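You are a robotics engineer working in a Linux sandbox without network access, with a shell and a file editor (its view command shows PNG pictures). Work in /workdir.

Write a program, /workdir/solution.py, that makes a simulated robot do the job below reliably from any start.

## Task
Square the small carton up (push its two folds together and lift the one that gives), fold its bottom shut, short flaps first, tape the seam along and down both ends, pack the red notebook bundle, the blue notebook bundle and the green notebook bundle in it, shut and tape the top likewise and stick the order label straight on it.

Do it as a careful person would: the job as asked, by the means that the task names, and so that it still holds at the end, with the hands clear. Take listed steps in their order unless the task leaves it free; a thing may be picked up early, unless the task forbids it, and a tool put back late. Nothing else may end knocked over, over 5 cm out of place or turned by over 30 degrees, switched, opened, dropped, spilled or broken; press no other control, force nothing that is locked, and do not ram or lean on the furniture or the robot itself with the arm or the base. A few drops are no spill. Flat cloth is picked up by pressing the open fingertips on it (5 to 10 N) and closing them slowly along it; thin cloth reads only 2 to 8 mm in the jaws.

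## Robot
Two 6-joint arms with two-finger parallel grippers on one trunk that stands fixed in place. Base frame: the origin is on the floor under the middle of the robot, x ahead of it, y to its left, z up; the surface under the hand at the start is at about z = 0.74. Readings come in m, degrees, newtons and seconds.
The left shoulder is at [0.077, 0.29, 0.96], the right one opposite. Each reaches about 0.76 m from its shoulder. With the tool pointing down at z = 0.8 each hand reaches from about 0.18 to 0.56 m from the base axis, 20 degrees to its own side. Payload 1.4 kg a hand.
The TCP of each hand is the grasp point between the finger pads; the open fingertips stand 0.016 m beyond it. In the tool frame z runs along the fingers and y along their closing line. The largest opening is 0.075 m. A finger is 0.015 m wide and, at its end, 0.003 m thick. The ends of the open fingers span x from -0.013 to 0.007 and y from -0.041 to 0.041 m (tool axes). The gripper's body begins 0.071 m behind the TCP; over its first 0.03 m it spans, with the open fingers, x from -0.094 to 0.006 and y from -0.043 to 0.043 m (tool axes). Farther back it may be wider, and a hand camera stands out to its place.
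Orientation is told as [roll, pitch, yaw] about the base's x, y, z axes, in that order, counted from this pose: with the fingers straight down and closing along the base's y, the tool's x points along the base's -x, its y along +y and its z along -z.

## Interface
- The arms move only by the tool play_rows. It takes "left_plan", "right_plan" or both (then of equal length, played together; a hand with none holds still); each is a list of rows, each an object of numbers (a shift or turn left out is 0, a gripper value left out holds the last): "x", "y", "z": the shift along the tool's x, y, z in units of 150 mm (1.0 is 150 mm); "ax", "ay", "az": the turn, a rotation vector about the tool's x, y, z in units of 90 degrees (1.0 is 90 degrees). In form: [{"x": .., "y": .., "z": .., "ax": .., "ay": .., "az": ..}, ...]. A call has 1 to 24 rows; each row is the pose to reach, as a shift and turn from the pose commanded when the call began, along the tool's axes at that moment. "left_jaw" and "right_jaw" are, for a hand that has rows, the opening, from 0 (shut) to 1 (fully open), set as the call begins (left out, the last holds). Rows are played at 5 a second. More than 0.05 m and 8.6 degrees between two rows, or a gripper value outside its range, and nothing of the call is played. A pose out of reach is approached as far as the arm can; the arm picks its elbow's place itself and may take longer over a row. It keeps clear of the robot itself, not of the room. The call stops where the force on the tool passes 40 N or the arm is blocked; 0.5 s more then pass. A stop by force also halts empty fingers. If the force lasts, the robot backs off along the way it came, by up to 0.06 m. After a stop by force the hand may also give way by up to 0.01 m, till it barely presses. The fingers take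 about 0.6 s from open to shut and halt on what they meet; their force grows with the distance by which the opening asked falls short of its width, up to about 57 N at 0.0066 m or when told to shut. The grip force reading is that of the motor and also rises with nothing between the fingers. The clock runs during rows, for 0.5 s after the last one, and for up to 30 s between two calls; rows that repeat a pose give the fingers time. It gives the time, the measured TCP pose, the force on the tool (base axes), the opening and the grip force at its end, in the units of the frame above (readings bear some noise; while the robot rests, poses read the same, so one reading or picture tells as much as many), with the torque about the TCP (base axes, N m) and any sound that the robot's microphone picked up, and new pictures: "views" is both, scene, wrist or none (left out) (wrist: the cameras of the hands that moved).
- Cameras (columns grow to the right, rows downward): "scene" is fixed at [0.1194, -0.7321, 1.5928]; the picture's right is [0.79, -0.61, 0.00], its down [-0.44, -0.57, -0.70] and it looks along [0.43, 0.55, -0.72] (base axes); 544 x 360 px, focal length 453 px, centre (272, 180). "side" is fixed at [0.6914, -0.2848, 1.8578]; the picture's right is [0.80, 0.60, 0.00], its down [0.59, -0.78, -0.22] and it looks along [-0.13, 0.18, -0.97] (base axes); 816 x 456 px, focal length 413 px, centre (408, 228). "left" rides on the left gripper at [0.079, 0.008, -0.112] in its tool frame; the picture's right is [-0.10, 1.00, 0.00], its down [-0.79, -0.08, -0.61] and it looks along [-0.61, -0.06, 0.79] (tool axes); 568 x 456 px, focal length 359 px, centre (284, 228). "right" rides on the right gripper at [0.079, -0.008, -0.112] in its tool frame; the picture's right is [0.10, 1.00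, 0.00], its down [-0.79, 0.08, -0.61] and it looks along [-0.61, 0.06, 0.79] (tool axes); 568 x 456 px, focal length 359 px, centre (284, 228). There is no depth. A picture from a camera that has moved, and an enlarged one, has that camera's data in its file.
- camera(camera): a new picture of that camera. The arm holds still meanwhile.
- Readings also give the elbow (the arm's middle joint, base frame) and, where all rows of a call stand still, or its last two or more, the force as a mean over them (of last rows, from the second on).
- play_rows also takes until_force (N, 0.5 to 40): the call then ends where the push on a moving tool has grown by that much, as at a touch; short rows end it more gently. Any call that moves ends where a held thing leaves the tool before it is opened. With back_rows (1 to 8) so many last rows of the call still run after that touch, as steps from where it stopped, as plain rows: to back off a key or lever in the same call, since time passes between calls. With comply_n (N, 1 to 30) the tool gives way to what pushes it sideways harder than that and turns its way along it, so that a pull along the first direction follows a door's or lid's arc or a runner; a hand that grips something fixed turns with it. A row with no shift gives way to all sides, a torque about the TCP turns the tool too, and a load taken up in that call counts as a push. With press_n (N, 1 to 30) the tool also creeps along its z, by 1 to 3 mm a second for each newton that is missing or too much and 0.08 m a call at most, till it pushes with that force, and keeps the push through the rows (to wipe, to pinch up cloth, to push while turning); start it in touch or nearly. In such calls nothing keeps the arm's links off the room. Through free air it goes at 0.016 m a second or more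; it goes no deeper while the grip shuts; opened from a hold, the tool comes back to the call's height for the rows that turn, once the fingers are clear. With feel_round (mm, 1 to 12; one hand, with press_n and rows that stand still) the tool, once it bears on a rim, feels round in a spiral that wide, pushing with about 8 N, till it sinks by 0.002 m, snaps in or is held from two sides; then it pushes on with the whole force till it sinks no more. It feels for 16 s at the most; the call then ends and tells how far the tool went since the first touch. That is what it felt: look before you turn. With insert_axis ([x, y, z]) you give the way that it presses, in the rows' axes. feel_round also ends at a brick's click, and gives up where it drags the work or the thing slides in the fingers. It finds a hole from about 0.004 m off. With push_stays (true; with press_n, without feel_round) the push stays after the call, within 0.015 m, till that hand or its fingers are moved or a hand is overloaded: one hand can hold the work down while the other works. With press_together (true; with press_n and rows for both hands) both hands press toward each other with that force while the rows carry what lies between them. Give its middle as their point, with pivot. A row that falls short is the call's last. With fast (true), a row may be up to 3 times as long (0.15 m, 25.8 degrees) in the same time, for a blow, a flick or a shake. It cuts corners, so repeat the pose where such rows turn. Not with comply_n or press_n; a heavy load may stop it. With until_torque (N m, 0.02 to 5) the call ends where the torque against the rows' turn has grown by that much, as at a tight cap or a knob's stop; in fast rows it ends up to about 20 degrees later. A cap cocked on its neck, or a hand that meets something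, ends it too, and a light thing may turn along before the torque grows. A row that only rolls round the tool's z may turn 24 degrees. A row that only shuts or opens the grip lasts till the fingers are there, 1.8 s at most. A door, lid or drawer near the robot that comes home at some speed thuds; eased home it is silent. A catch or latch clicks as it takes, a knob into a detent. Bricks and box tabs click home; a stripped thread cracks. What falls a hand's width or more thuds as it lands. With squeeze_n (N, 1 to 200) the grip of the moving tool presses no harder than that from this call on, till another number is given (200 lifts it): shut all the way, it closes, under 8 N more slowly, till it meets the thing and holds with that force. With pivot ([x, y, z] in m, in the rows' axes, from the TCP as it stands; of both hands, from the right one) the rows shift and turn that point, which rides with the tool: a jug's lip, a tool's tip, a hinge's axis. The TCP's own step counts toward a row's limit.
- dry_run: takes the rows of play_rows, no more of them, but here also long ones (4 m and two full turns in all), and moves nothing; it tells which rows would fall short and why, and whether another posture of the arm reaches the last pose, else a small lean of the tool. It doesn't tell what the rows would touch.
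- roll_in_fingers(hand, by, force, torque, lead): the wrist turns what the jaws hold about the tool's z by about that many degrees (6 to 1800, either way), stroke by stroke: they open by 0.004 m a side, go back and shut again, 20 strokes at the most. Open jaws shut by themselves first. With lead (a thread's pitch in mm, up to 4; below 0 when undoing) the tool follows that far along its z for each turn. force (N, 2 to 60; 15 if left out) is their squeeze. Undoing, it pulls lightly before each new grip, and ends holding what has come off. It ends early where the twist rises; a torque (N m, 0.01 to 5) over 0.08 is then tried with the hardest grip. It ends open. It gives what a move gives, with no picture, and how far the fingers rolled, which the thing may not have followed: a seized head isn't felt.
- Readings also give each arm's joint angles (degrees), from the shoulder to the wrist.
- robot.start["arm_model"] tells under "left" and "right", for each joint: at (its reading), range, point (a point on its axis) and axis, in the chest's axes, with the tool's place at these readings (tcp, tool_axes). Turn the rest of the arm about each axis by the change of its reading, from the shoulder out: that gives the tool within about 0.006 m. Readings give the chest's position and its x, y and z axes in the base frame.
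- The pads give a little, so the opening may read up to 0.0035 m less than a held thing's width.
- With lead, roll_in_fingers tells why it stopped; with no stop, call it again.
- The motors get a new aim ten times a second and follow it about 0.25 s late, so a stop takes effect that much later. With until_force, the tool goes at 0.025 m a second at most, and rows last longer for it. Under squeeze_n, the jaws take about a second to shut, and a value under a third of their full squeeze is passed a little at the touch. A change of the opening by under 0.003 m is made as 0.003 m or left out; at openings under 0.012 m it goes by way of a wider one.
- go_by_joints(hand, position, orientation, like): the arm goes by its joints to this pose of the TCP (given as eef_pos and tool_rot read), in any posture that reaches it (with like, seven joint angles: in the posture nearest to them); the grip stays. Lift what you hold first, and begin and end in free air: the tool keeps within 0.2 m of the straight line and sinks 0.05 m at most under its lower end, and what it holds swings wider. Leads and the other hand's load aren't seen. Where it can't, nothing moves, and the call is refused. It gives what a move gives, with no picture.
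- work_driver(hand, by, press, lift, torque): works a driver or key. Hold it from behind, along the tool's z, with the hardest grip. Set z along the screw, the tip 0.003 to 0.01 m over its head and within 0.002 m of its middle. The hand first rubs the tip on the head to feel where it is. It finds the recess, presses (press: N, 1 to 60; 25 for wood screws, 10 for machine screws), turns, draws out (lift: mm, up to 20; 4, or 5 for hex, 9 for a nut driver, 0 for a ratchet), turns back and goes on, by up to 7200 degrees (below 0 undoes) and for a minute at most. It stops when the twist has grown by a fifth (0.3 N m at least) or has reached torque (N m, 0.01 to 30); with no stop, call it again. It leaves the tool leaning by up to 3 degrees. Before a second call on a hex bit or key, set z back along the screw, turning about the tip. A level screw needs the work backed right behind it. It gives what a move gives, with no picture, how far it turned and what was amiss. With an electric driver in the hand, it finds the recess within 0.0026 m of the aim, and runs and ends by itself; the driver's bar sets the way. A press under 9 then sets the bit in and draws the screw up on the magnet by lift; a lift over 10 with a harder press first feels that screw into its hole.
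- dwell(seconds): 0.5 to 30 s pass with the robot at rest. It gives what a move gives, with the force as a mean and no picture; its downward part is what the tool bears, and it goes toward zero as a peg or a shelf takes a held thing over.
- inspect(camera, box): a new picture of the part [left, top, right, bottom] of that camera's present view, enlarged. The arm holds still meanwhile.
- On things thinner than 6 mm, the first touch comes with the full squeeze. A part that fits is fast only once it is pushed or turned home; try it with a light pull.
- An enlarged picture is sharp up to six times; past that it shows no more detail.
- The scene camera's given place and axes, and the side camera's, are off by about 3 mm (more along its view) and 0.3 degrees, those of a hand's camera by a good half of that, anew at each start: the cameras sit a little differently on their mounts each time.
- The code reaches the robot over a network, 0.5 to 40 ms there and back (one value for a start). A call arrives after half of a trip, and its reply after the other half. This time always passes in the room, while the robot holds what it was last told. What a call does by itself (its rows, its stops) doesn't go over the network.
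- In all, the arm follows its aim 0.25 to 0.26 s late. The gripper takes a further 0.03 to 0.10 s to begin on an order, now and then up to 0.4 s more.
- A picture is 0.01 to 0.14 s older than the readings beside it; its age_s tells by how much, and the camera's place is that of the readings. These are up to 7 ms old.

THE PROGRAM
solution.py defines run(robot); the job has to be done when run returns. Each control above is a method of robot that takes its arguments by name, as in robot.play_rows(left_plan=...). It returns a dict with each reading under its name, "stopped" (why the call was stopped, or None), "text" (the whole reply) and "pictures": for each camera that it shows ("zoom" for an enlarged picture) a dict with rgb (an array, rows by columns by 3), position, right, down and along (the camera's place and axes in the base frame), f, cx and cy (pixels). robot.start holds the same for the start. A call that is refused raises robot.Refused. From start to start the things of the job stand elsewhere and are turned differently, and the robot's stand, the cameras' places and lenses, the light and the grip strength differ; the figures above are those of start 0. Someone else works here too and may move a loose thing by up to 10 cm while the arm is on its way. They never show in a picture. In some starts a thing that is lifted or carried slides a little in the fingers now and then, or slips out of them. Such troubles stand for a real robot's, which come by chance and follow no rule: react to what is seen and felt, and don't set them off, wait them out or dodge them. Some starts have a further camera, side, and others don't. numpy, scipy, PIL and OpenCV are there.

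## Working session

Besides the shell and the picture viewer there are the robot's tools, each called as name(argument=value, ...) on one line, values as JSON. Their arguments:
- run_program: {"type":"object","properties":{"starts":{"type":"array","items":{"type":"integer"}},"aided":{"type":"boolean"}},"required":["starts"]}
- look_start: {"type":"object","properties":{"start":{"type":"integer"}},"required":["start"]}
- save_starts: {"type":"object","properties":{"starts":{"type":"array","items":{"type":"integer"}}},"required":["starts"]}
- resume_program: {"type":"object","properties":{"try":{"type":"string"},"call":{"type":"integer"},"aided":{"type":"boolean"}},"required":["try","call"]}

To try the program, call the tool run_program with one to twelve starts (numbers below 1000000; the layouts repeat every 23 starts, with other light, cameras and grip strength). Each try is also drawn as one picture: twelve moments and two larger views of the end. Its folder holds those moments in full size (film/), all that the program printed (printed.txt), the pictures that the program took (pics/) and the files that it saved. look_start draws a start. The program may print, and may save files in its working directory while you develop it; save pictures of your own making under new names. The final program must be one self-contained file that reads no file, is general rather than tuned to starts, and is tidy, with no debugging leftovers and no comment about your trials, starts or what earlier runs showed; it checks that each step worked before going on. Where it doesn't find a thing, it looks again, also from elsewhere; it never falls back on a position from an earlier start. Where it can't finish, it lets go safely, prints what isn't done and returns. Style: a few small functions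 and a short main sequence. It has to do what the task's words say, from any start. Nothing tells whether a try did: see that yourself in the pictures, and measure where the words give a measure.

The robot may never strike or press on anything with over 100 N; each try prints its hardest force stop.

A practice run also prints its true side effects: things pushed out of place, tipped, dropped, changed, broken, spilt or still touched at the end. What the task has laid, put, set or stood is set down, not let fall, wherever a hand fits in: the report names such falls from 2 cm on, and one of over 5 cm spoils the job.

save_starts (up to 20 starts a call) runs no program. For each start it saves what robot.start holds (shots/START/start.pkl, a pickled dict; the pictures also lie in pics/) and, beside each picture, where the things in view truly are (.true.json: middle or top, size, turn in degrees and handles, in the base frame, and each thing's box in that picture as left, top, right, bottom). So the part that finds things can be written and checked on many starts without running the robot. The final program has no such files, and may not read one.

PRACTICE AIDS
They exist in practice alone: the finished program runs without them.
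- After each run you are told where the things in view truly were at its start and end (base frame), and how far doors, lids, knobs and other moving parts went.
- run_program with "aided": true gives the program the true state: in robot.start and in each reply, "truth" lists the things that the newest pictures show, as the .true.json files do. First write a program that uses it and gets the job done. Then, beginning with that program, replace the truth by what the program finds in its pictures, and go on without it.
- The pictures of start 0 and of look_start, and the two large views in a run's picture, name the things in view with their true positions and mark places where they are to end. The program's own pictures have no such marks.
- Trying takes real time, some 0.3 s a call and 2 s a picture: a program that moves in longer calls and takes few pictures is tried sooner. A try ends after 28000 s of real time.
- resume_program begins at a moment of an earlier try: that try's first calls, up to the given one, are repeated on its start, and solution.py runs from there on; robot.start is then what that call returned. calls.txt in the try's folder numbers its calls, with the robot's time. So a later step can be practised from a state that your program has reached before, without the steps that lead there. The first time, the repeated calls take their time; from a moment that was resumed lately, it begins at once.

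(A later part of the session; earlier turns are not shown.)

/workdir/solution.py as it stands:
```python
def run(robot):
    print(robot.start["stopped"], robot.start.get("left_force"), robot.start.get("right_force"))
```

resume_program(try="110_start433", call=240)

```text
start 433: the program ran to its end; ended at 364 s after 0 calls; force stops 1, the hardest at 40 N; side effects: none; picture: runs/112_start433/film.png
truly, at the start (base frame, m): small carton middle [0.502, -0.051, 0.742], turned -90.0 degrees; notebook bundle middle [0.347, 0.089, 0.786], turned -71.0 degrees; small carton inside top [0.452, -0.051, 0.823], turned -90.0 degrees; notebook bundle middle [0.343, 0.173, 0.786], turned -87.0 degrees; notebook bundle middle [0.404, 0.319, 0.786], turned -28.0 degrees; order label middle [0.575, 0.16, 0.815], turned -84.0 degrees; small carton left bottom flap middle [0.409, -0.021, 0.748], turned to 0.0 degrees (shut 90.0, open 0.0); small carton front bottom flap middle [0.406, -0.051, 0.742], turned to 0.0 degrees (shut 90.0, open 0.0); small carton back bottom flap middle [0.407, -0.211, 0.751], turned to 0.0 degrees (shut 90.0, open 0.0); small carton left wall middle [0.502, -0.021, 0.748], turned to 2.0 degrees (shut 90.0, open 0.0); small carton right bottom flap middle [0.411, -0.241, 0.745], turned to -0.0 degrees (shut 90.0, open 0.0); small carton back wall middle [0.503, -0.211, 0.751], turned to 178.0 degrees (shut 90.0, open 0.0); small carton right wall middle [0.503, -0.241, 0.745], turned to 2.0 degrees (shut 90.0, open 0.0); label feeder middle [0.601, 0.163, 0.777], turned -84.0 degrees; small carton left top flap middle [0.594, -0.02, 0.748], turned to 0.0 degrees (shut 90.0, open 0.0); small carton front top flap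 middle [0.598, -0.05, 0.742], turned to 0.0 degrees (shut 90.0, open 0.0)
truly, at the end (base frame, m): small carton middle [0.31, -0.047, 0.876], turned -93.0 degrees; notebook bundle middle [0.535, 0.291, 0.786], turned -90.0 degrees; small carton inside top [0.392, -0.051, 0.926], turned -93.0 degrees; notebook bundle middle [0.343, 0.173, 0.786], turned -87.0 degrees; notebook bundle middle [0.404, 0.319, 0.786], turned -28.0 degrees; order label middle [0.575, 0.16, 0.815], turned -84.0 degrees; small carton left bottom flap middle [0.393, 0.017, 0.929], turned to 88.8 degrees (shut 90.0, open 0.0); small carton right bottom flap middle [0.39, -0.125, 0.929], turned to 88.8 degrees (shut 90.0, open 0.0); small carton right wall middle [0.386, -0.166, 0.876], turned to 87.6 degrees (shut 90.0, open 0.0); small carton left wall middle [0.397, 0.058, 0.876], turned to 87.6 degrees (shut 90.0, open 0.0); small carton front bottom flap middle [0.342, -0.049, 0.957], turned to 52.9 degrees (shut 90.0, open 0.0); small carton back bottom flap middle [0.441, -0.059, 0.958], turned to 50.8 degrees (shut 90.0, open 0.0); small carton back wall middle [0.473, -0.061, 0.876], turned to 92.4 degrees (shut 90.0, open 0.0); small carton right top flap middle [0.386, -0.166, 0.784], turned to 0.0 degrees (shut 90.0, open 0.0); small carton left top flap middle [0.397, 0.058, 0.784], turned to 0.0 degrees (shut 90.0, open 0.0); small carton front top flap middle [0.311, -0.047, 0.78], turned to 1.5 degrees (shut 90.0, open 0.0)
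truly, parts that move: small carton left bottom flap turns from 90 (shut) to 0 (open) degrees: 0 at the start, 0 to 118.4 on the way, 88.8 at the end; small carton front bottom flap turns from 90 (shut) to 0 (open) degrees: 0 at the start, 0 to 90.3 on the way, 52.9 at the end; small carton back bottom flap turns from 90 (shut) to 0 (open) degrees: 0 at the start, 0 to 90.3 on the way, 50.8 at the end; small carton left wall turns from 90 (shut) to 0 (open) degrees: 2 at the start, 2 to 135 on the way, 87.6 at the end; small carton right bottom flap turns from 90 (shut) to 0 (open) degrees: -0 at the start, -0 to 117.3 on the way, 88.8 at the end; small carton back wall turns from 90 (shut) to 0 (open) degrees: 178 at the start, 45 to 178 on the way, 92.4 at the end; small carton right wall turns from 90 (shut) to 0 (open) degrees: 2 at the start, 2 to 135 on the way, 87.6 at the end; small carton left top flap turns from 90 (shut) to 0 (open) degrees: 0 at the start, 0 to 0 on the way, 0 at the end
None [1.7, -1.0, 1.9] [3.0, 0.1, 3.9]
```

resume_program(try="110_start433", call=116)

```text
start 433: the program ran to its end; ended at 161 s after 0 calls; force stops 1, the hardest at 40 N; side effects: order carton is still touched; order carton left is still touched; picture: runs/113_start433/film.png
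truly, at the start (base frame, m): small carton middle [0.502, -0.051, 0.742], turned -90.0 degrees; notebook bundle middle [0.347, 0.089, 0.786], turned -71.0 degrees; small carton inside top [0.452, -0.051, 0.823], turned -90.0 degrees; notebook bundle middle [0.343, 0.173, 0.786], turned -87.0 degrees; notebook bundle middle [0.404, 0.319, 0.786], turned -28.0 degrees; order label middle [0.575, 0.16, 0.815], turned -84.0 degrees; small carton left bottom flap middle [0.409, -0.021, 0.748], turned to 0.0 degrees (shut 90.0, open 0.0); small carton front bottom flap middle [0.406, -0.051, 0.742], turned to 0.0 degrees (shut 90.0, open 0.0); small carton back bottom flap middle [0.407, -0.211, 0.751], turned to 0.0 degrees (shut 90.0, open 0.0); small carton left wall middle [0.502, -0.021, 0.748], turned to 2.0 degrees (shut 90.0, open 0.0); small carton right bottom flap middle [0.411, -0.241, 0.745], turned to -0.0 degrees (shut 90.0, open 0.0); small carton back wall middle [0.503, -0.211, 0.751], turned to 178.0 degrees (shut 90.0, open 0.0); small carton right wall middle [0.503, -0.241, 0.745], turned to 2.0 degrees (shut 90.0, open 0.0); label feeder middle [0.601, 0.163, 0.777], turned -84.0 degrees; small carton left top flap middle [0.594, -0.02, 0.748], turned to 0.0 degrees (shut 90.0, open 0.0); small carton front top flap middle [0.598, -0.05, 0.742], turned to 0.0 degrees (shut 90.0, open 0.0)
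truly, at the end (base frame, m): small carton middle [0.405, -0.117, 0.742], turned -86.0 degrees; notebook bundle middle [0.535, 0.291, 0.786], turned -90.0 degrees; small carton inside top [0.355, -0.121, 0.824], turned -86.0 degrees; notebook bundle middle [0.343, 0.173, 0.786], turned -87.0 degrees; notebook bundle middle [0.404, 0.319, 0.786], turned -28.0 degrees; order label middle [0.575, 0.16, 0.815], turned -84.0 degrees; small carton left wall middle [0.403, -0.087, 0.748], turned to 2.0 degrees (shut 90.0, open 0.0); small carton right wall middle [0.418, -0.307, 0.745], turned to 2.0 degrees (shut 90.0, open 0.0); small carton left bottom flap middle [0.311, -0.093, 0.748], turned to 0.0 degrees (shut 90.0, open 0.0); small carton right bottom flap middle [0.325, -0.313, 0.745], turned to -0.0 degrees (shut 90.0, open 0.0); small carton back wall middle [0.416, -0.277, 0.751], turned to 178.0 degrees (shut 90.0, open 0.0); small carton front bottom flap middle [0.309, -0.124, 0.742], turned to 0.0 degrees (shut 90.0, open 0.0); small carton back bottom flap middle [0.319, -0.283, 0.751], turned to 0.0 degrees (shut 90.0, open 0.0); small carton right top flap middle [0.51, -0.301, 0.745], turned to 0.0 degrees (shut 90.0, open 0.0); small carton left top flap middle [0.495, -0.081, 0.748], turned to 0.0 degrees (shut 90.0, open 0.0); small carton back top flap middle [0.512, -0.271, 0.751], turned to 0.0 degrees (shut 90.0, open 0.0)
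truly, parts that move: small carton left bottom flap turns from 90 (shut) to 0 (open) degrees: 0 at the start, 0 to 0 on the way, 0 at the end; small carton front bottom flap turns from 90 (shut) to 0 (open) degrees: 0 at the start, 0 to 0 on the way, 0 at the end; small carton back bottom flap turns from 90 (shut) to 0 (open) degrees: 0 at the start, 0 to 0 on the way, 0 at the end; small carton left wall turns from 90 (shut) to 0 (open) degrees: 2 at the start, 2 to 2 on the way, 2 at the end; small carton right bottom flap turns from 90 (shut) to 0 (open) degrees: -0 at the start, -0 to -0 on the way, -0 at the end; small carton back wall turns from 90 (shut) to 0 (open) degrees: 178 at the start, 178 to 178 on the way, 178 at the end; small carton right wall turns from 90 (shut) to 0 (open) degrees: 2 at the start, 2 to 2 on the way, 2 at the end; small carton left top flap turns from 90 (shut) to 0 (open) degrees: 0 at the start, 0 to 0 on the way, 0 at the end
stopped in row 13 (left hand): the force on the tool passed its limit at 40 N (the readings are from after the stop); the commanded pose is now the measured one [0.0, 0.1, 0.7] [-5.7, 2.9, 1.8]
```

View /workdir/runs/113_start433/film.png

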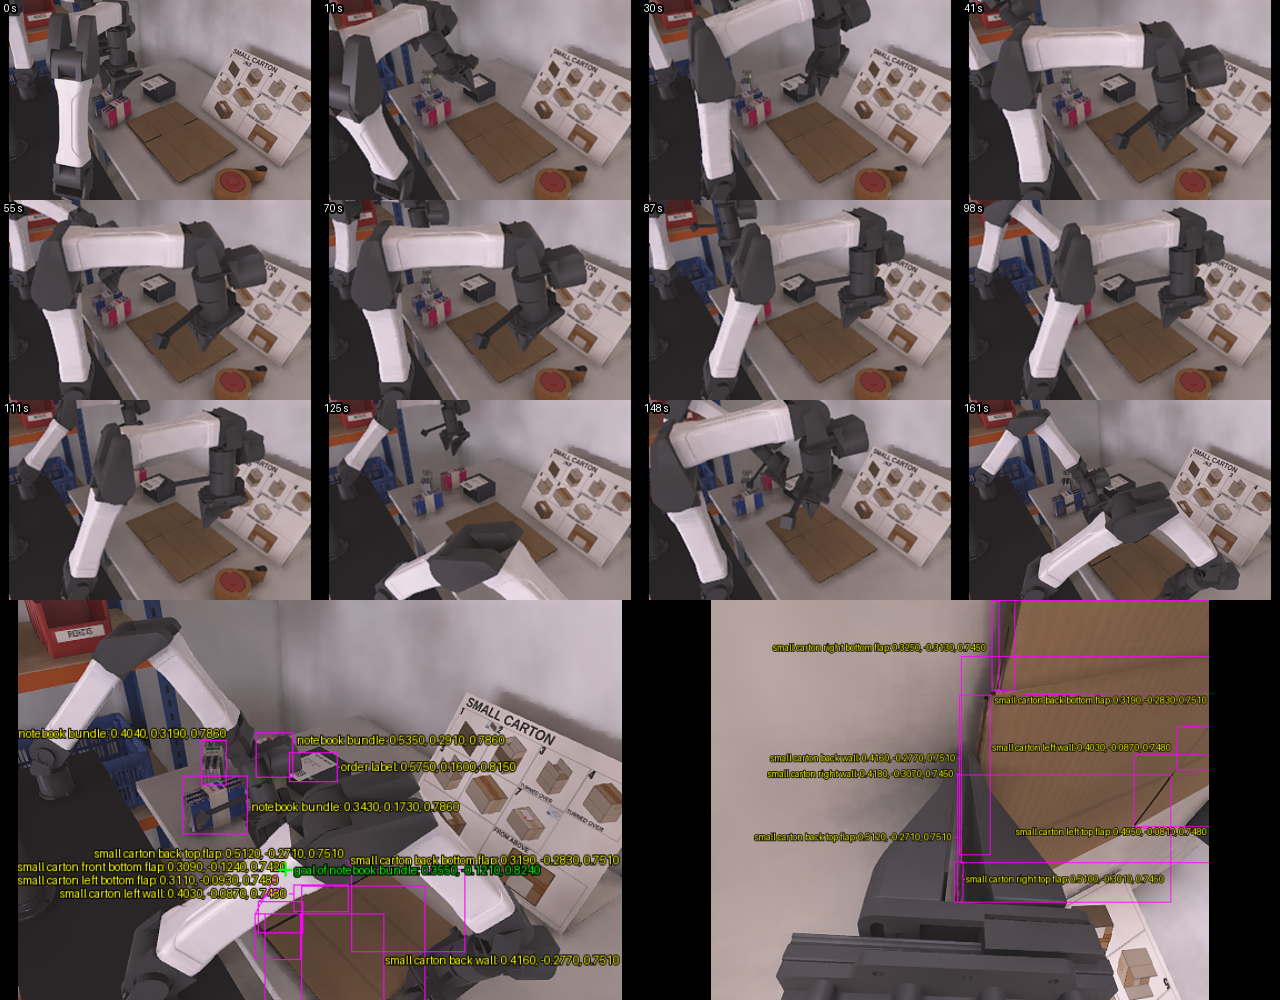

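```bash
cd /workdir && cp dev/final_109.py solution.py && cmp solution.py runs/110_start433/solution.py && echo restored; sed -n '/^def touch_folds/,/^def move_flat/p' solution.py; sed -n '/^def squeezing/,/^def /p' solution.py; tail -n 30 solution.py
```

```text
restored
def touch_folds(job, left, right, force, gap=0.004):
    """Brings both hands down on the table beside the flat carton and squeezes it.

    The gap between the right hand's fingers sets how high its leading fingertip meets the fold.
    """
    hands, along = job.hands, job.flat.R[:, 1]
    hands.swing("left", left.shifted(0.13 * Z), left_jaw=0)
    hands.swing("right", right.shifted(0.13 * Z), right_jaw=gap)
    hands.go(left.shifted(0.02 * Z), right.shifted(0.02 * Z))
    left, right = (aim.shifted(-0.003 * Z).pushing(-1.5 * Z) for aim in (left, right))
    for _ in range(2):
        hands.both([(left, right), (left.shifted(-0.015 * along), right.shifted(0.025 * along))], step=0.006)
        left, right = Pose(hands.left.now.p, left.R), Pose(hands.right.now.p, right.R)
    hands.go(*squeezing(left, right, force, down=1))
    return left, right


def leave_folds(job, left, right):
    job.hands.both([(left.shifted([0, 0.015, up]), right.shifted([0, -0.015, up])) for up in (0, 0.13)])


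def find_flat(job):
    for aside in (0.3, 0.22):
        place, sureness = fit_flat(carton_views(job, job.flat.p, aside))
        job.flat = on_table(*place)
        if sureness > SURE:
            return job.flat
    raise Failed("the flat carton is not to be seen")


def slide_flat(job, goal):
    """Slides the flat carton to the goal by its two folded edges."""
    def easiest(name, x):
        aims = [Pose(job.flat.at([x, SIDE[name] * 0.207, 0]), pointing(-SIDE[name] * roll, pitch, job.flat.yaw / 2 + yaw))
                for roll, yaw, pitch in product((30, 20), (0, 20, -20), (0, -15, -30))]
        return min(((awkwardness(job, name, aim), aim) for aim in aims), key=lambda choice: choice[0])

    choices = min(([easiest(name, x) for name in SIDE] for x in (-0.02, -0.09)), key=lambda pair: pair[0][0] + pair[1][0])
    left, right = touch_folds(job, choices[0][1], choices[1][1], 4)
    left = goal @ Pose(job.flat.local(left.p), pointing(-30))
    right = goal @ Pose(job.flat.local(right.p), pointing(30))
    job.hands.go(*squeezing(left, right, 4), step=0.012)
    leave_folds(job, left, right)
    job.flat = goal


def move_flat(job, goal, leeway=0.03):
def squeezing(left, right, force, down=0.0):
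    """Aims with which the two fingertips push toward each other."""
    line = unit(right.p - left.p)
    return left.pushing(force * line - down * Z), right.pushing(-force * line - down * Z)


def span(hands):
    rest(job, "right")


def let_go_safely(job):
    """Lowers what a hand still carries till it bears on something, and takes both hands away."""
    for name in SIDE:
        arm = job.hands[name]
        with suppress(Failed, job.hands.robot.Refused):
            if arm.weight:
                job.hands.go(**{name: Pose(np.r_[arm.aim.p[:2], TABLE + 0.01], arm.aim.R)}, step=0.005, until_force=10)
        with suppress(Failed, job.hands.robot.Refused):
            let_go(job, name)


STEPS = ((survey, "finding the things"), (make_room, "making room"), (square_up, "squaring the carton up"),
         (stand_upside_down, "standing it on its head"), (shut_flaps, "folding its bottom"), (tape_bottom, "taping its bottom"),
         (stand_upright, "standing it upright"), (pack_bundles, "packing the bundles"), (shut_flaps, "folding its top"),
         (tape_top, "taping its top"), (label_carton, "labelling it"), (put_gun_back, "putting the tape gun back"))


def run(robot):
    job = Job(robot)
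    for done, (step, _) in enumerate(STEPS):
        try:
            step(job)
        except (Failed, robot.Refused) as trouble:
            let_go_safely(job)
            print(f"Stopped: {trouble}. Not done: {', '.join(what for _, what in STEPS[done:])}.")
            return
    print("The carton is packed, taped and labelled.")
```

run_program(starts=[500,501,502,503,504,505,506,507,508,509])

```text
start 500: the program ran to its end; ended at 1088 s after 701 calls; force stops 0; side effects: none; picture: runs/114_start500/film.png
truly, at the start (base frame, m): small carton middle [0.524, -0.185, 0.742], turned -90.0 degrees; notebook bundle middle [0.514, -0.004, 0.786], turned 71.0 degrees; small carton inside top [0.475, -0.185, 0.823], turned -90.0 degrees; notebook bundle middle [0.384, 0.102, 0.786], turned -72.0 degrees; notebook bundle middle [0.603, 0.188, 0.786], turned -73.0 degrees; order label middle [0.666, 0.021, 0.815], turned -73.0 degrees; small carton left bottom flap middle [0.432, -0.154, 0.748], turned to 0.0 degrees (shut 90.0, open 0.0); small carton front bottom flap middle [0.428, -0.185, 0.742], turned to 0.0 degrees (shut 90.0, open 0.0); small carton left wall middle [0.524, -0.155, 0.748], turned to 2.0 degrees (shut 90.0, open 0.0); small carton back bottom flap middle [0.428, -0.344, 0.751], turned to 0.0 degrees (shut 90.0, open 0.0); small carton right bottom flap middle [0.431, -0.375, 0.745], turned to -0.0 degrees (shut 90.0, open 0.0); small carton back wall middle [0.524, -0.345, 0.751], turned to 178.0 degrees (shut 90.0, open 0.0); small carton left top flap middle [0.617, -0.155, 0.748], turned to 0.0 degrees (shut 90.0, open 0.0); small carton right wall middle [0.524, -0.375, 0.745], turned to 2.0 degrees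 (shut 90.0, open 0.0); small carton front top flap middle [0.62, -0.185, 0.742], turned to 0.0 degrees (shut 90.0, open 0.0); small carton back top flap middle [0.62, -0.345, 0.751], turned to 0.0 degrees (shut 90.0, open 0.0)
truly, at the end (base frame, m): small carton middle [0.489, -0.271, 0.797], turned -77.0 degrees; notebook bundle middle [0.43, -0.345, 0.793], turned 103.0 degrees; small carton inside top [0.41, -0.289, 0.748], turned -77.0 degrees; notebook bundle middle [0.409, -0.29, 0.79], turned -73.0 degrees; notebook bundle middle [0.386, -0.237, 0.793], turned -75.0 degrees; order label middle [0.448, -0.278, 0.855], turned -167.0 degrees; small carton right top flap middle [0.426, -0.361, 0.849], turned to 90.0 degrees (shut 90.0, open 0.0); small carton back top flap middle [0.371, -0.303, 0.853], turned to 90.2 degrees (shut 90.0, open 0.0); small carton right wall middle [0.436, -0.4, 0.797], turned to 88.4 degrees (shut 90.0, open 0.0); small carton back wall middle [0.331, -0.312, 0.797], turned to 91.6 degrees (shut 90.0, open 0.0); small carton front top flap middle [0.45, -0.28, 0.853], turned to 90.3 degrees (shut 90.0, open 0.0); small carton left top flap middle [0.395, -0.222, 0.849], turned to 90.0 degrees (shut 90.0, open 0.0); small carton back bottom flap middle [0.371, -0.303, 0.742], turned to 90.0 degrees (shut 90.0, open 0.0); small carton front bottom flap middle [0.45, -0.28, 0.742], turned to 90.0 degrees (shut 90.0, open 0.0); small carton left wall middle [0.384, -0.183, 0.797], turned to 88.4 degrees (shut 90.0, open 0.0); red tape gun middle [0.527, -0.579, 0.769], turned -4.0 degrees
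truly, parts that move: small carton left bottom flap turns from 90 (shut) to 0 (open) degrees: 0 at the start, -1 to 119.3 on the way, 89.7 at the end; small carton front bottom flap turns from 90 (shut) to 0 (open) degrees: 0 at the start, -0.5 to 90.3 on the way, 90 at the end; small carton left wall turns from 90 (shut) to 0 (open) degrees: 2 at the start, 2 to 135 on the way, 88.4 at the end; small carton back bottom flap turns from 90 (shut) to 0 (open) degrees: 0 at the start, 0 to 90.3 on the way, 90 at the end; small carton right bottom flap turns from 90 (shut) to 0 (open) degrees: -0 at the start, -0 to 117.8 on the way, 89.7 at the end; small carton back wall turns from 90 (shut) to 0 (open) degrees: 178 at the start, 45 to 178 on the way, 91.6 at the end; small carton left top flap turns from 90 (shut) to 0 (open) degrees: 0 at the start, -0.6 to 95.9 on the way, 90 at the end; small carton right wall turns from 90 (shut) to 0 (open) degrees: 2 at the start, 2 to 135 on the way, 88.4 at the end
The carton is packed, taped and labelled.

start 501: the program ran to its end; ended at 1070 s after 687 calls; force stops 0; side effects: none; picture: runs/114_start501/film.png
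truly, at the start (base frame, m): small carton middle [0.37, -0.079, 0.742], turned -97.0 degrees; notebook bundle middle [0.525, 0.337, 0.786], turned -83.0 degrees; small carton inside top [0.32, -0.073, 0.823], turned -97.0 degrees; notebook bundle middle [0.405, 0.162, 0.786], turned -46.0 degrees; notebook bundle middle [0.361, 0.326, 0.786], turned -76.0 degrees; order label middle [0.625, 0.206, 0.815], turned -98.0 degrees; small carton left bottom flap middle [0.281, -0.038, 0.748], turned to 0.0 degrees (shut 90.0, open 0.0); small carton front bottom flap middle [0.274, -0.068, 0.742], turned to 0.0 degrees (shut 90.0, open 0.0); small carton left wall middle [0.373, -0.049, 0.748], turned to 2.0 degrees (shut 90.0, open 0.0); small carton back bottom flap middle [0.255, -0.227, 0.751], turned to 0.0 degrees (shut 90.0, open 0.0); small carton left top flap middle [0.465, -0.06, 0.748], turned to 0.0 degrees (shut 90.0, open 0.0); small carton back wall middle [0.351, -0.238, 0.751], turned to 178.0 degrees (shut 90.0, open 0.0); small carton front top flap middle [0.465, -0.09, 0.742], turned to 0.0 degrees (shut 90.0, open 0.0); small carton right bottom flap middle [0.256, -0.257, 0.745], turned to -0.0 degrees (shut 90.0, open 0.0); small carton right wall middle [0.347, -0.268, 0.745], turned to 2.0 degrees (shut 90.0, open 0.0); small carton back top flap middle [0.447, -0.249, 0.751], turned to 0.0 degrees (shut 90.0, open 0.0)
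truly, at the end (base frame, m): small carton middle [0.498, -0.225, 0.797], turned -80.0 degrees; notebook bundle middle [0.422, -0.294, 0.793], turned -81.0 degrees; small carton inside top [0.418, -0.24, 0.748], turned -80.0 degrees; notebook bundle middle [0.411, -0.24, 0.79], turned -79.0 degrees; notebook bundle middle [0.401, -0.188, 0.793], turned -82.0 degrees; order label middle [0.442, -0.231, 0.855], turned -170.0 degrees; small carton right top flap middle [0.43, -0.312, 0.849], turned to 89.9 degrees (shut 90.0, open 0.0); small carton back top flap middle [0.378, -0.252, 0.853], turned to 90.2 degrees (shut 90.0, open 0.0); small carton right wall middle [0.438, -0.352, 0.797], turned to 88.3 degrees (shut 90.0, open 0.0); small carton back wall middle [0.338, -0.259, 0.797], turned to 91.7 degrees (shut 90.0, open 0.0); small carton front top flap middle [0.458, -0.233, 0.853], turned to 90.2 degrees (shut 90.0, open 0.0); red tape gun middle [0.51, -0.41, 0.769], turned 13.0 degrees; small carton left top flap middle [0.407, -0.172, 0.849], turned to 89.9 degrees (shut 90.0, open 0.0); small carton back bottom flap middle [0.378, -0.252, 0.742], turned to 90.0 degrees (shut 90.0, open 0.0); small carton front bottom flap middle [0.458, -0.233, 0.742], turned to 90.0 degrees (shut 90.0, open 0.0); small carton left wall middle [0.398, -0.132, 0.797], turned to 88.3 degrees (shut 90.0, open 0.0)
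truly, parts that move: small carton left bottom flap turns from 90 (shut) to 0 (open) degrees: 0 at the start, -1 to 115.9 on the way, 89.7 at the end; small carton front bottom flap turns from 90 (shut) to 0 (open) degrees: 0 at the start, 0 to 90.3 on the way, 90 at the end; small carton left wall turns from 90 (shut) to 0 (open) degrees: 2 at the start, 2 to 135 on the way, 88.3 at the end; small carton back bottom flap turns from 90 (shut) to 0 (open) degrees: 0 at the start, 0 to 90.3 on the way, 90 at the end; small carton left top flap turns from 90 (shut) to 0 (open) degrees: 0 at the start, -0.2 to 95.5 on the way, 89.9 at the end; small carton back wall turns from 90 (shut) to 0 (open) degrees: 178 at the start, 45 to 178 on the way, 91.7 at the end; small carton front top flap turns from 90 (shut) to 0 (open) degrees: 0 at the start, -0.7 to 90.3 on the way, 90.2 at the end; small carton right bottom flap turns from 90 (shut) to 0 (open) degrees: -0 at the start, -0 to 115.6 on the way, 89.7 at the end
The carton is packed, taped and labelled.

start 502: the program ran to its end; ended at 1071 s after 701 calls; force stops 0; side effects: none; picture: runs/114_start502/film.png
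truly, at the start (base frame, m): small carton middle [0.502, -0.051, 0.742], turned -90.0 degrees; notebook bundle middle [0.347, 0.089, 0.786], turned -71.0 degrees; small carton inside top [0.452, -0.051, 0.823], turned -90.0 degrees; notebook bundle middle [0.343, 0.173, 0.786], turned -87.0 degrees; notebook bundle middle [0.404, 0.319, 0.786], turned -28.0 degrees; order label middle [0.575, 0.16, 0.815], turned -84.0 degrees; small carton front bottom flap middle [0.406, -0.051, 0.742], turned to 0.0 degrees (shut 90.0, open 0.0); small carton left bottom flap middle [0.409, -0.021, 0.748], turned to 0.0 degrees (shut 90.0, open 0.0); small carton back bottom flap middle [0.407, -0.211, 0.751], turned to 0.0 degrees (shut 90.0, open 0.0); small carton right bottom flap middle [0.411, -0.241, 0.745], turned to -0.0 degrees (shut 90.0, open 0.0); small carton left wall middle [0.502, -0.021, 0.748], turned to 2.0 degrees (shut 90.0, open 0.0); small carton back wall middle [0.503, -0.211, 0.751], turned to 178.0 degrees (shut 90.0, open 0.0); small carton right wall middle [0.503, -0.241, 0.745], turned to 2.0 degrees (shut 90.0, open 0.0); label feeder middle [0.601, 0.163, 0.777], turned -84.0 degrees; small carton left top flap middle [0.594, -0.02, 0.748], turned to 0.0 degrees (shut 90.0, open 0.0); small carton front top flap middle [0.598, -0.05, 0.742], turned to 0.0 degrees (shut 90.0, open 0.0)
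truly, at the end (base frame, m): small carton middle [0.495, -0.227, 0.797], turned -78.0 degrees; notebook bundle middle [0.427, -0.295, 0.793], turned -78.0 degrees; small carton inside top [0.415, -0.244, 0.748], turned -78.0 degrees; notebook bundle middle [0.409, -0.246, 0.79], turned -77.0 degrees; notebook bundle middle [0.4, -0.19, 0.793], turned -78.0 degrees; order label middle [0.441, -0.243, 0.855], turned -168.0 degrees; small carton right top flap middle [0.43, -0.316, 0.849], turned to 89.9 degrees (shut 90.0, open 0.0); small carton back top flap middle [0.376, -0.257, 0.853], turned to 90.2 degrees (shut 90.0, open 0.0); small carton right wall middle [0.439, -0.355, 0.797], turned to 88.3 degrees (shut 90.0, open 0.0); small carton back wall middle [0.336, -0.265, 0.797], turned to 91.7 degrees (shut 90.0, open 0.0); red tape gun middle [0.455, -0.453, 0.769], turned 21.0 degrees; small carton front top flap middle [0.456, -0.235, 0.853], turned to 90.2 degrees (shut 90.0, open 0.0); small carton left top flap middle [0.402, -0.176, 0.849], turned to 89.9 degrees (shut 90.0, open 0.0); small carton back bottom flap middle [0.376, -0.257, 0.742], turned to 90.0 degrees (shut 90.0, open 0.0); label feeder middle [0.601, 0.163, 0.777], turned -84.0 degrees; small carton front bottom flap middle [0.456, -0.235, 0.742], turned to 90.0 degrees (shut 90.0, open 0.0)
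truly, parts that move: small carton front bottom flap turns from 90 (shut) to 0 (open) degrees: 0 at the start, 0 to 90.3 on the way, 90 at the end; small carton left bottom flap turns from 90 (shut) to 0 (open) degrees: 0 at the start, 0 to 116.3 on the way, 89.7 at the end; small carton back bottom flap turns from 90 (shut) to 0 (open) degrees: 0 at the start, 0 to 90.3 on the way, 90 at the end; small carton right bottom flap turns from 90 (shut) to 0 (open) degrees: -0 at the start, -0 to 116.8 on the way, 89.7 at the end; small carton left wall turns from 90 (shut) to 0 (open) degrees: 2 at the start, 2 to 135 on the way, 88.3 at the end; small carton back wall turns from 90 (shut) to 0 (open) degrees: 178 at the start, 45 to 178 on the way, 91.7 at the end; small carton right wall turns from 90 (shut) to 0 (open) degrees: 2 at the start, 2 to 135 on the way, 88.3 at the end; small carton left top flap turns from 90 (shut) to 0 (open) degrees: 0 at the start, -0.1 to 95.6 on the way, 89.9 at the end
The carton is packed, taped and labelled.

start 503: the program ran to its end; ended at 1076 s after 710 calls; force stops 0; side effects: none; picture: runs/114_start503/film.png
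truly, at the start (base frame, m): small carton middle [0.485, -0.095, 0.742], turned -90.0 degrees; notebook bundle middle [0.404, 0.153, 0.786], turned 47.0 degrees; small carton inside top [0.435, -0.095, 0.823], turned -90.0 degrees; notebook bundle middle [0.385, 0.306, 0.786], turned -21.0 degrees; notebook bundle middle [0.503, 0.339, 0.786], turned 178.0 degrees; order label middle [0.64, 0.15, 0.815], turned -90.0 degrees; small carton left bottom flap middle [0.393, -0.065, 0.748], turned to 0.0 degrees (shut 90.0, open 0.0); small carton front bottom flap middle [0.389, -0.095, 0.742], turned to 0.0 degrees (shut 90.0, open 0.0); small carton left wall middle [0.485, -0.065, 0.748], turned to 2.0 degrees (shut 90.0, open 0.0); small carton back bottom flap middle [0.389, -0.255, 0.751], turned to 0.0 degrees (shut 90.0, open 0.0); small carton back wall middle [0.485, -0.255, 0.751], turned to 178.0 degrees (shut 90.0, open 0.0); small carton left top flap middle [0.577, -0.065, 0.748], turned to 0.0 degrees (shut 90.0, open 0.0); small carton front top flap middle [0.581, -0.095, 0.742], turned to 0.0 degrees (shut 90.0, open 0.0); label feeder middle [0.666, 0.15, 0.777], turned -90.0 degrees; small carton back top flap middle [0.581, -0.255, 0.751], turned to 0.0 degrees (shut 90.0, open 0.0)
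truly, at the end (base frame, m): small carton middle [0.495, -0.226, 0.797], turned -79.0 degrees; notebook bundle middle [0.423, -0.294, 0.793], turned 100.0 degrees; small carton inside top [0.415, -0.242, 0.748], turned -79.0 degrees; notebook bundle middle [0.409, -0.241, 0.79], turned -78.0 degrees; notebook bundle middle [0.4, -0.185, 0.793], turned 101.0 degrees; order label middle [0.446, -0.237, 0.855], turned -170.0 degrees; small carton right top flap middle [0.428, -0.314, 0.849], turned to 89.9 degrees (shut 90.0, open 0.0); small carton back top flap middle [0.375, -0.255, 0.853], turned to 90.2 degrees (shut 90.0, open 0.0); small carton right wall middle [0.437, -0.354, 0.797], turned to 88.4 degrees (shut 90.0, open 0.0); small carton back wall middle [0.335, -0.263, 0.797], turned to 91.6 degrees (shut 90.0, open 0.0); small carton front top flap middle [0.455, -0.234, 0.853], turned to 90.2 degrees (shut 90.0, open 0.0); small carton left top flap middle [0.402, -0.174, 0.849], turned to 89.9 degrees (shut 90.0, open 0.0); red tape gun middle [0.515, -0.512, 0.769], turned 10.0 degrees; small carton back bottom flap middle [0.375, -0.255, 0.742], turned to 90.0 degrees (shut 90.0, open 0.0); small carton front bottom flap middle [0.455, -0.234, 0.742], turned to 90.0 degrees (shut 90.0, open 0.0); small carton left wall middle [0.393, -0.135, 0.797], turned to 88.4 degrees (shut 90.0, open 0.0)
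truly, parts that move: small carton left bottom flap turns from 90 (shut) to 0 (open) degrees: 0 at the start, 0 to 115 on the way, 89.7 at the end; small carton front bottom flap turns from 90 (shut) to 0 (open) degrees: 0 at the start, 0 to 90.3 on the way, 90 at the end; small carton left wall turns from 90 (shut) to 0 (open) degrees: 2 at the start, 2 to 135 on the way, 88.4 at the end; small carton back bottom flap turns from 90 (shut) to 0 (open) degrees: 0 at the start, 0 to 90.3 on the way, 90 at the end; small carton back wall turns from 90 (shut) to 0 (open) degrees: 178 at the start, 45 to 178 on the way, 91.6 at the end; small carton left top flap turns from 90 (shut) to 0 (open) degrees: 0 at the start, -1.9 to 95.9 on the way, 89.9 at the end; small carton front top flap turns from 90 (shut) to 0 (open) degrees: 0 at the start, -0.6 to 90.3 on the way, 90.2 at the end; small carton back top flap turns from 90 (shut) to 0 (open) degrees: 0 at the start, -5.5 to 90.3 on the way, 90.2 at the end
The carton is packed, taped and labelled.

start 504: the program ran to its end; ended at 1081 s after 723 calls; force stops 0; side effects: none; picture: runs/114_start504/film.png
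truly, at the start (base frame, m): small carton middle [0.492, -0.042, 0.742], turned -108.0 degrees; notebook bundle middle [0.342, 0.143, 0.786], turned -71.0 degrees; small carton inside top [0.445, -0.027, 0.823], turned -108.0 degrees; notebook bundle middle [0.341, 0.307, 0.786], turned 167.0 degrees; notebook bundle middle [0.492, 0.345, 0.786], turned -21.0 degrees; order label middle [0.628, 0.191, 0.815], turned -98.0 degrees; small carton back bottom flap middle [0.352, -0.165, 0.751], turned to 0.0 degrees (shut 90.0, open 0.0); small carton front bottom flap middle [0.4, -0.013, 0.742], turned to 0.0 degrees (shut 90.0, open 0.0); small carton left bottom flap middle [0.413, 0.015, 0.748], turned to 0.0 degrees (shut 90.0, open 0.0); small carton right bottom flap middle [0.346, -0.195, 0.745], turned to -0.0 degrees (shut 90.0, open 0.0); small carton back wall middle [0.444, -0.195, 0.751], turned to 178.0 degrees (shut 90.0, open 0.0); small carton left wall middle [0.501, -0.013, 0.748], turned to 2.0 degrees (shut 90.0, open 0.0); small carton right wall middle [0.434, -0.223, 0.745], turned to 2.0 degrees (shut 90.0, open 0.0); small carton back top flap middle [0.535, -0.224, 0.751], turned to 0.0 degrees (shut 90.0, open 0.0); small carton left top flap middle [0.589, -0.041, 0.748], turned to 0.0 degrees (shut 90.0, open 0.0); label feeder middle [0.654, 0.187, 0.777], turned -98.0 degrees
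truly, at the end (base frame, m): small carton middle [0.495, -0.224, 0.797], turned -79.0 degrees; notebook bundle middle [0.419, -0.295, 0.793], turned -81.0 degrees; small carton inside top [0.415, -0.239, 0.748], turned -79.0 degrees; notebook bundle middle [0.41, -0.24, 0.79], turned 103.0 degrees; notebook bundle middle [0.402, -0.188, 0.793], turned -80.0 degrees; order label middle [0.446, -0.236, 0.855], turned -170.0 degrees; small carton right top flap middle [0.427, -0.311, 0.849], turned to 89.9 degrees (shut 90.0, open 0.0); small carton back top flap middle [0.375, -0.251, 0.853], turned to 90.2 degrees (shut 90.0, open 0.0); small carton right wall middle [0.436, -0.351, 0.797], turned to 88.3 degrees (shut 90.0, open 0.0); small carton back wall middle [0.335, -0.258, 0.797], turned to 91.7 degrees (shut 90.0, open 0.0); small carton front top flap middle [0.455, -0.231, 0.853], turned to 90.2 degrees (shut 90.0, open 0.0); red tape gun middle [0.45, -0.511, 0.769], turned -8.0 degrees; small carton left top flap middle [0.403, -0.171, 0.849], turned to 89.9 degrees (shut 90.0, open 0.0); small carton back bottom flap middle [0.375, -0.251, 0.742], turned to 90.0 degrees (shut 90.0, open 0.0); small carton front bottom flap middle [0.455, -0.231, 0.742], turned to 90.0 degrees (shut 90.0, open 0.0); small carton left wall middle [0.394, -0.131, 0.797], turned to 88.3 degrees (shut 90.0, open 0.0)
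truly, parts that move: small carton back bottom flap turns from 90 (shut) to 0 (open) degrees: 0 at the start, 0 to 90.3 on the way, 90 at the end; small carton front bottom flap turns from 90 (shut) to 0 (open) degrees: 0 at the start, 0 to 90.3 on the way, 90 at the end; small carton left bottom flap turns from 90 (shut) to 0 (open) degrees: 0 at the start, 0 to 116.4 on the way, 89.7 at the end; small carton right bottom flap turns from 90 (shut) to 0 (open) degrees: -0 at the start, -0 to 115.7 on the way, 89.7 at the end; small carton back wall turns from 90 (shut) to 0 (open) degrees: 178 at the start, 45 to 178 on the way, 91.7 at the end; small carton left wall turns from 90 (shut) to 0 (open) degrees: 2 at the start, 2 to 135 on the way, 88.3 at the end; small carton right wall turns from 90 (shut) to 0 (open) degrees: 2 at the start, 2 to 135 on the way, 88.3 at the end; small carton back top flap turns from 90 (shut) to 0 (open) degrees: 0 at the start, -3.8 to 90.3 on the way, 90.2 at the end
The carton is packed, taped and labelled.

start 505: the program ran to its end; ended at 1151 s after 788 calls; force stops 0; side effects: none; picture: runs/114_start505/film.png
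truly, at the start (base frame, m): small carton middle [0.449, -0.283, 0.742], turned -102.0 degrees; notebook bundle middle [0.368, -0.086, 0.786], turned 112.0 degrees; small carton inside top [0.401, -0.272, 0.823], turned -102.0 degrees; notebook bundle middle [0.42, 0.001, 0.786], turned -94.0 degrees; notebook bundle middle [0.41, 0.108, 0.786], turned 49.0 degrees; order label middle [0.634, 0.042, 0.815], turned -101.0 degrees; small carton left bottom flap middle [0.365, -0.234, 0.748], turned to 0.0 degrees (shut 90.0, open 0.0); small carton front bottom flap middle [0.355, -0.262, 0.742], turned to 0.0 degrees (shut 90.0, open 0.0); small carton back bottom flap middle [0.321, -0.418, 0.751], turned to 0.0 degrees (shut 90.0, open 0.0); small carton left wall middle [0.456, -0.253, 0.748], turned to 2.0 degrees (shut 90.0, open 0.0); small carton right bottom flap middle [0.318, -0.449, 0.745], turned to -0.0 degrees (shut 90.0, open 0.0); small carton back wall middle [0.415, -0.439, 0.751], turned to 178.0 degrees (shut 90.0, open 0.0); small carton right wall middle [0.408, -0.469, 0.745], turned to 2.0 degrees (shut 90.0, open 0.0); small carton left top flap middle [0.546, -0.273, 0.748], turned to 0.0 degrees (shut 90.0, open 0.0); small carton front top flap middle [0.543, -0.304, 0.742], turned to 0.0 degrees (shut 90.0, open 0.0); small carton back top flap middle [0.509, -0.46, 0.751], turned to 0.0 degrees (shut 90.0, open 0.0)
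truly, at the end (base frame, m): small carton middle [0.493, -0.224, 0.797], turned -78.0 degrees; notebook bundle middle [0.422, -0.282, 0.793], turned 102.0 degrees; notebook bundle middle [0.407, -0.234, 0.792], turned -76.0 degrees; notebook bundle middle [0.396, -0.182, 0.793], turned 101.0 degrees; order label middle [0.443, -0.234, 0.855], turned -169.0 degrees; small carton right top flap middle [0.427, -0.312, 0.849], turned to 89.9 degrees (shut 90.0, open 0.0); small carton back top flap middle [0.373, -0.253, 0.853], turned to 90.2 degrees (shut 90.0, open 0.0); small carton right wall middle [0.436, -0.352, 0.797], turned to 88.4 degrees (shut 90.0, open 0.0); small carton back wall middle [0.334, -0.261, 0.797], turned to 91.6 degrees (shut 90.0, open 0.0); small carton front top flap middle [0.453, -0.232, 0.853], turned to 90.2 degrees (shut 90.0, open 0.0); parts bin middle [0.27, 0.54, 1.093], turned 0.0 degrees; small carton left top flap middle [0.4, -0.173, 0.849], turned to 89.9 degrees (shut 90.0, open 0.0); small carton back bottom flap middle [0.373, -0.253, 0.742], turned to 90.0 degrees (shut 90.0, open 0.0); small carton front bottom flap middle [0.453, -0.232, 0.742], turned to 90.0 degrees (shut 90.0, open 0.0); small carton left wall middle [0.39, -0.133, 0.797], turned to 88.4 degrees (shut 90.0, open 0.0); small carton left bottom flap middle [0.4, -0.173, 0.745], turned to 89.7 degrees (shut 90.0, open 0.0)
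truly, parts that move: small carton left bottom flap turns from 90 (shut) to 0 (open) degrees: 0 at the start, -0.2 to 114.6 on the way, 89.7 at the end; small carton front bottom flap turns from 90 (shut) to 0 (open) degrees: 0 at the start, 0 to 90.3 on the way, 90 at the end; small carton back bottom flap turns from 90 (shut) to 0 (open) degrees: 0 at the start, -0.2 to 90.3 on the way, 90 at the end; small carton left wall turns from 90 (shut) to 0 (open) degrees: 2 at the start, 2 to 135 on the way, 88.4 at the end; small carton right bottom flap turns from 90 (shut) to 0 (open) degrees: -0 at the start, -0 to 116.4 on the way, 89.7 at the end; small carton back wall turns from 90 (shut) to 0 (open) degrees: 178 at the start, 45 to 178 on the way, 91.6 at the end; small carton right wall turns from 90 (shut) to 0 (open) degrees: 2 at the start, 2 to 135 on the way, 88.4 at the end; small carton left top flap turns from 90 (shut) to 0 (open) degrees: 0 at the start, -4.4 to 96.1 on the way, 89.9 at the end
The carton is packed, taped and labelled.

start 506: the program ran to its end; ended at 1086 s after 697 calls; force stops 0; side effects: none; picture: runs/114_start506/film.png
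truly, at the start (base frame, m): small carton middle [0.442, -0.168, 0.742], turned -74.0 degrees; notebook bundle middle [0.429, 0.022, 0.786], turned -90.0 degrees; small carton inside top [0.394, -0.181, 0.823], turned -74.0 degrees; notebook bundle middle [0.371, 0.231, 0.786], turned 138.0 degrees; notebook bundle middle [0.54, 0.28, 0.786], turned -16.0 degrees; order label middle [0.613, 0.068, 0.815], turned -113.0 degrees; small carton left bottom flap middle [0.345, -0.164, 0.748], turned to 0.0 degrees (shut 90.0, open 0.0); small carton front bottom flap middle [0.349, -0.194, 0.742], turned to 0.0 degrees (shut 90.0, open 0.0); small carton left wall middle [0.434, -0.139, 0.748], turned to 2.0 degrees (shut 90.0, open 0.0); small carton left top flap middle [0.523, -0.114, 0.748], turned to 0.0 degrees (shut 90.0, open 0.0); small carton back bottom flap middle [0.393, -0.348, 0.751], turned to 0.0 degrees (shut 90.0, open 0.0); small carton front top flap middle [0.535, -0.142, 0.742], turned to 0.0 degrees (shut 90.0, open 0.0); small carton back wall middle [0.485, -0.322, 0.751], turned to 178.0 degrees (shut 90.0, open 0.0); label feeder middle [0.636, 0.057, 0.777], turned -113.0 degrees
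truly, at the end (base frame, m): small carton middle [0.493, -0.224, 0.797], turned -79.0 degrees; notebook bundle middle [0.419, -0.291, 0.793], turned -81.0 degrees; small carton inside top [0.413, -0.239, 0.748], turned -79.0 degrees; notebook bundle middle [0.409, -0.24, 0.79], turned 102.0 degrees; notebook bundle middle [0.397, -0.187, 0.793], turned -80.0 degrees; order label middle [0.441, -0.238, 0.855], turned -169.0 degrees; small carton right top flap middle [0.425, -0.311, 0.849], turned to 89.9 degrees (shut 90.0, open 0.0); small carton back top flap middle [0.373, -0.251, 0.853], turned to 90.2 degrees (shut 90.0, open 0.0); small carton right wall middle [0.434, -0.351, 0.797], turned to 88.4 degrees (shut 90.0, open 0.0); small carton back wall middle [0.333, -0.259, 0.797], turned to 91.6 degrees (shut 90.0, open 0.0); small carton front top flap middle [0.453, -0.231, 0.853], turned to 90.2 degrees (shut 90.0, open 0.0); red tape gun middle [0.499, -0.502, 0.769], turned 25.0 degrees; small carton left top flap middle [0.401, -0.171, 0.849], turned to 89.9 degrees (shut 90.0, open 0.0); small carton back bottom flap middle [0.373, -0.251, 0.742], turned to 90.0 degrees (shut 90.0, open 0.0); small carton front bottom flap middle [0.453, -0.231, 0.742], turned to 90.0 degrees (shut 90.0, open 0.0); small carton left wall middle [0.392, -0.131, 0.797], turned to 88.4 degrees (shut 90.0, open 0.0)
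truly, parts that move: small carton left bottom flap turns from 90 (shut) to 0 (open) degrees: 0 at the start, 0 to 116.5 on the way, 89.7 at the end; small carton front bottom flap turns from 90 (shut) to 0 (open) degrees: 0 at the start, 0 to 90.3 on the way, 90 at the end; small carton left wall turns from 90 (shut) to 0 (open) degrees: 2 at the start, 2 to 135 on the way, 88.4 at the end; small carton left top flap turns from 90 (shut) to 0 (open) degrees: 0 at the start, -0.7 to 95.5 on the way, 89.9 at the end; small carton back bottom flap turns from 90 (shut) to 0 (open) degrees: 0 at the start, 0 to 90.3 on the way, 90 at the end; small carton front top flap turns from 90 (shut) to 0 (open) degrees: 0 at the start, -1.1 to 90.3 on the way, 90.2 at the end; small carton back wall turns from 90 (shut) to 0 (open) degrees: 178 at the start, 45 to 178 on the way, 91.6 at the end; small carton back top flap turns from 90 (shut) to 0 (open) degrees: 0 at the start, -4.6 to 90.3 on the way, 90.2 at the end
The carton is packed, taped and labelled.

start 507: the program ran to its end; ended at 1112 s after 723 calls; force stops 0; side effects: none; picture: runs/114_start507/film.png
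truly, at the start (base frame, m): notebook bundle middle [0.402, 0.023, 0.786], turned -100.0 degrees; small carton inside top [0.408, -0.133, 0.823], turned -105.0 degrees; notebook bundle middle [0.393, 0.126, 0.786], turned 112.0 degrees; notebook bundle middle [0.475, 0.261, 0.786], turned 50.0 degrees; order label middle [0.559, 0.101, 0.815], turned -71.0 degrees; small carton left bottom flap middle [0.374, -0.093, 0.748], turned to 0.0 degrees (shut 90.0, open 0.0); small carton front bottom flap middle [0.363, -0.121, 0.742], turned to 0.0 degrees (shut 90.0, open 0.0); small carton back bottom flap middle [0.322, -0.276, 0.751], turned to 0.0 degrees (shut 90.0, open 0.0); small carton left wall middle [0.464, -0.116, 0.748], turned to 2.0 degrees (shut 90.0, open 0.0); small carton right bottom flap middle [0.318, -0.306, 0.745], turned to -0.0 degrees (shut 90.0, open 0.0); label feeder middle [0.583, 0.109, 0.777], turned -71.0 degrees; small carton back wall middle [0.415, -0.3, 0.751], turned to 178.0 degrees (shut 90.0, open 0.0); small carton right wall middle [0.408, -0.33, 0.745], turned to 2.0 degrees (shut 90.0, open 0.0); small carton left top flap middle [0.553, -0.14, 0.748], turned to 0.0 degrees (shut 90.0, open 0.0); small carton front top flap middle [0.549, -0.17, 0.742], turned to 0.0 degrees (shut 90.0, open 0.0); small carton back top flap middle [0.509, -0.325, 0.751], turned to 0.0 degrees (shut 90.0, open 0.0)
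truly, at the end (base frame, m): small carton middle [0.489, -0.222, 0.797], turned -80.0 degrees; notebook bundle middle [0.412, -0.291, 0.793], turned -82.0 degrees; small carton inside top [0.409, -0.236, 0.748], turned -80.0 degrees; notebook bundle middle [0.403, -0.24, 0.79], turned 100.0 degrees; notebook bundle middle [0.396, -0.186, 0.793], turned 98.0 degrees; order label middle [0.442, -0.232, 0.855], turned -171.0 degrees; small carton right top flap middle [0.42, -0.308, 0.849], turned to 89.9 degrees (shut 90.0, open 0.0); small carton back top flap middle [0.369, -0.247, 0.853], turned to 90.2 degrees (shut 90.0, open 0.0); small carton right wall middle [0.428, -0.348, 0.797], turned to 88.3 degrees (shut 90.0, open 0.0); small carton back wall middle [0.329, -0.254, 0.797], turned to 91.7 degrees (shut 90.0, open 0.0); small carton front top flap middle [0.449, -0.229, 0.853], turned to 90.2 degrees (shut 90.0, open 0.0); red tape gun middle [0.479, -0.545, 0.769], turned 25.0 degrees; small carton left top flap middle [0.398, -0.168, 0.849], turned to 89.9 degrees (shut 90.0, open 0.0); small carton back bottom flap middle [0.369, -0.247, 0.742], turned to 90.0 degrees (shut 90.0, open 0.0); label feeder middle [0.583, 0.109, 0.777], turned -71.0 degrees; small carton front bottom flap middle [0.449, -0.229, 0.742], turned to 90.0 degrees (shut 90.0, open 0.0)
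truly, parts that move: small carton left bottom flap turns from 90 (shut) to 0 (open) degrees: 0 at the start, 0 to 115.2 on the way, 89.7 at the end; small carton front bottom flap turns from 90 (shut) to 0 (open) degrees: 0 at the start, -0.1 to 90.3 on the way, 90 at the end; small carton back bottom flap turns from 90 (shut) to 0 (open) degrees: 0 at the start, 0 to 90.3 on the way, 90 at the end; small carton left wall turns from 90 (shut) to 0 (open) degrees: 2 at the start, 2 to 135 on the way, 88.3 at the end; small carton right bottom flap turns from 90 (shut) to 0 (open) degrees: -0 at the start, -0 to 114.6 on the way, 89.7 at the end; small carton back wall turns from 90 (shut) to 0 (open) degrees: 178 at the start, 45 to 178 on the way, 91.7 at the end; small carton right wall turns from 90 (shut) to 0 (open) degrees: 2 at the start, 2 to 135 on the way, 88.3 at the end; small carton left top flap turns from 90 (shut) to 0 (open) degrees: 0 at the start, 0 to 95.5 on the way, 89.9 at the end
The carton is packed, taped and labelled.

start 508: the program ran to its end; ended at 1085 s after 698 calls; force stops 0; side effects: none; picture: runs/114_start508/film.png
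truly, at the start (base frame, m): small carton middle [0.435, -0.145, 0.742], turned -90.0 degrees; notebook bundle middle [0.307, 0.012, 0.786], turned 97.0 degrees; small carton inside top [0.385, -0.145, 0.823], turned -90.0 degrees; notebook bundle middle [0.405, 0.132, 0.786], turned -90.0 degrees; notebook bundle middle [0.492, 0.283, 0.786], turned 27.0 degrees; order label middle [0.59, 0.1, 0.815], turned -90.0 degrees; small carton left bottom flap middle [0.343, -0.115, 0.748], turned to 0.0 degrees (shut 90.0, open 0.0); small carton front bottom flap middle [0.339, -0.145, 0.742], turned to 0.0 degrees (shut 90.0, open 0.0); small carton left wall middle [0.435, -0.115, 0.748], turned to 2.0 degrees (shut 90.0, open 0.0); small carton back bottom flap middle [0.339, -0.305, 0.751], turned to 0.0 degrees (shut 90.0, open 0.0); small carton back wall middle [0.435, -0.305, 0.751], turned to 178.0 degrees (shut 90.0, open 0.0); small carton left top flap middle [0.527, -0.115, 0.748], turned to 0.0 degrees (shut 90.0, open 0.0); small carton front top flap middle [0.531, -0.145, 0.742], turned to 0.0 degrees (shut 90.0, open 0.0); small carton back top flap middle [0.531, -0.305, 0.751], turned to 0.0 degrees (shut 90.0, open 0.0); label feeder middle [0.616, 0.1, 0.777], turned -90.0 degrees
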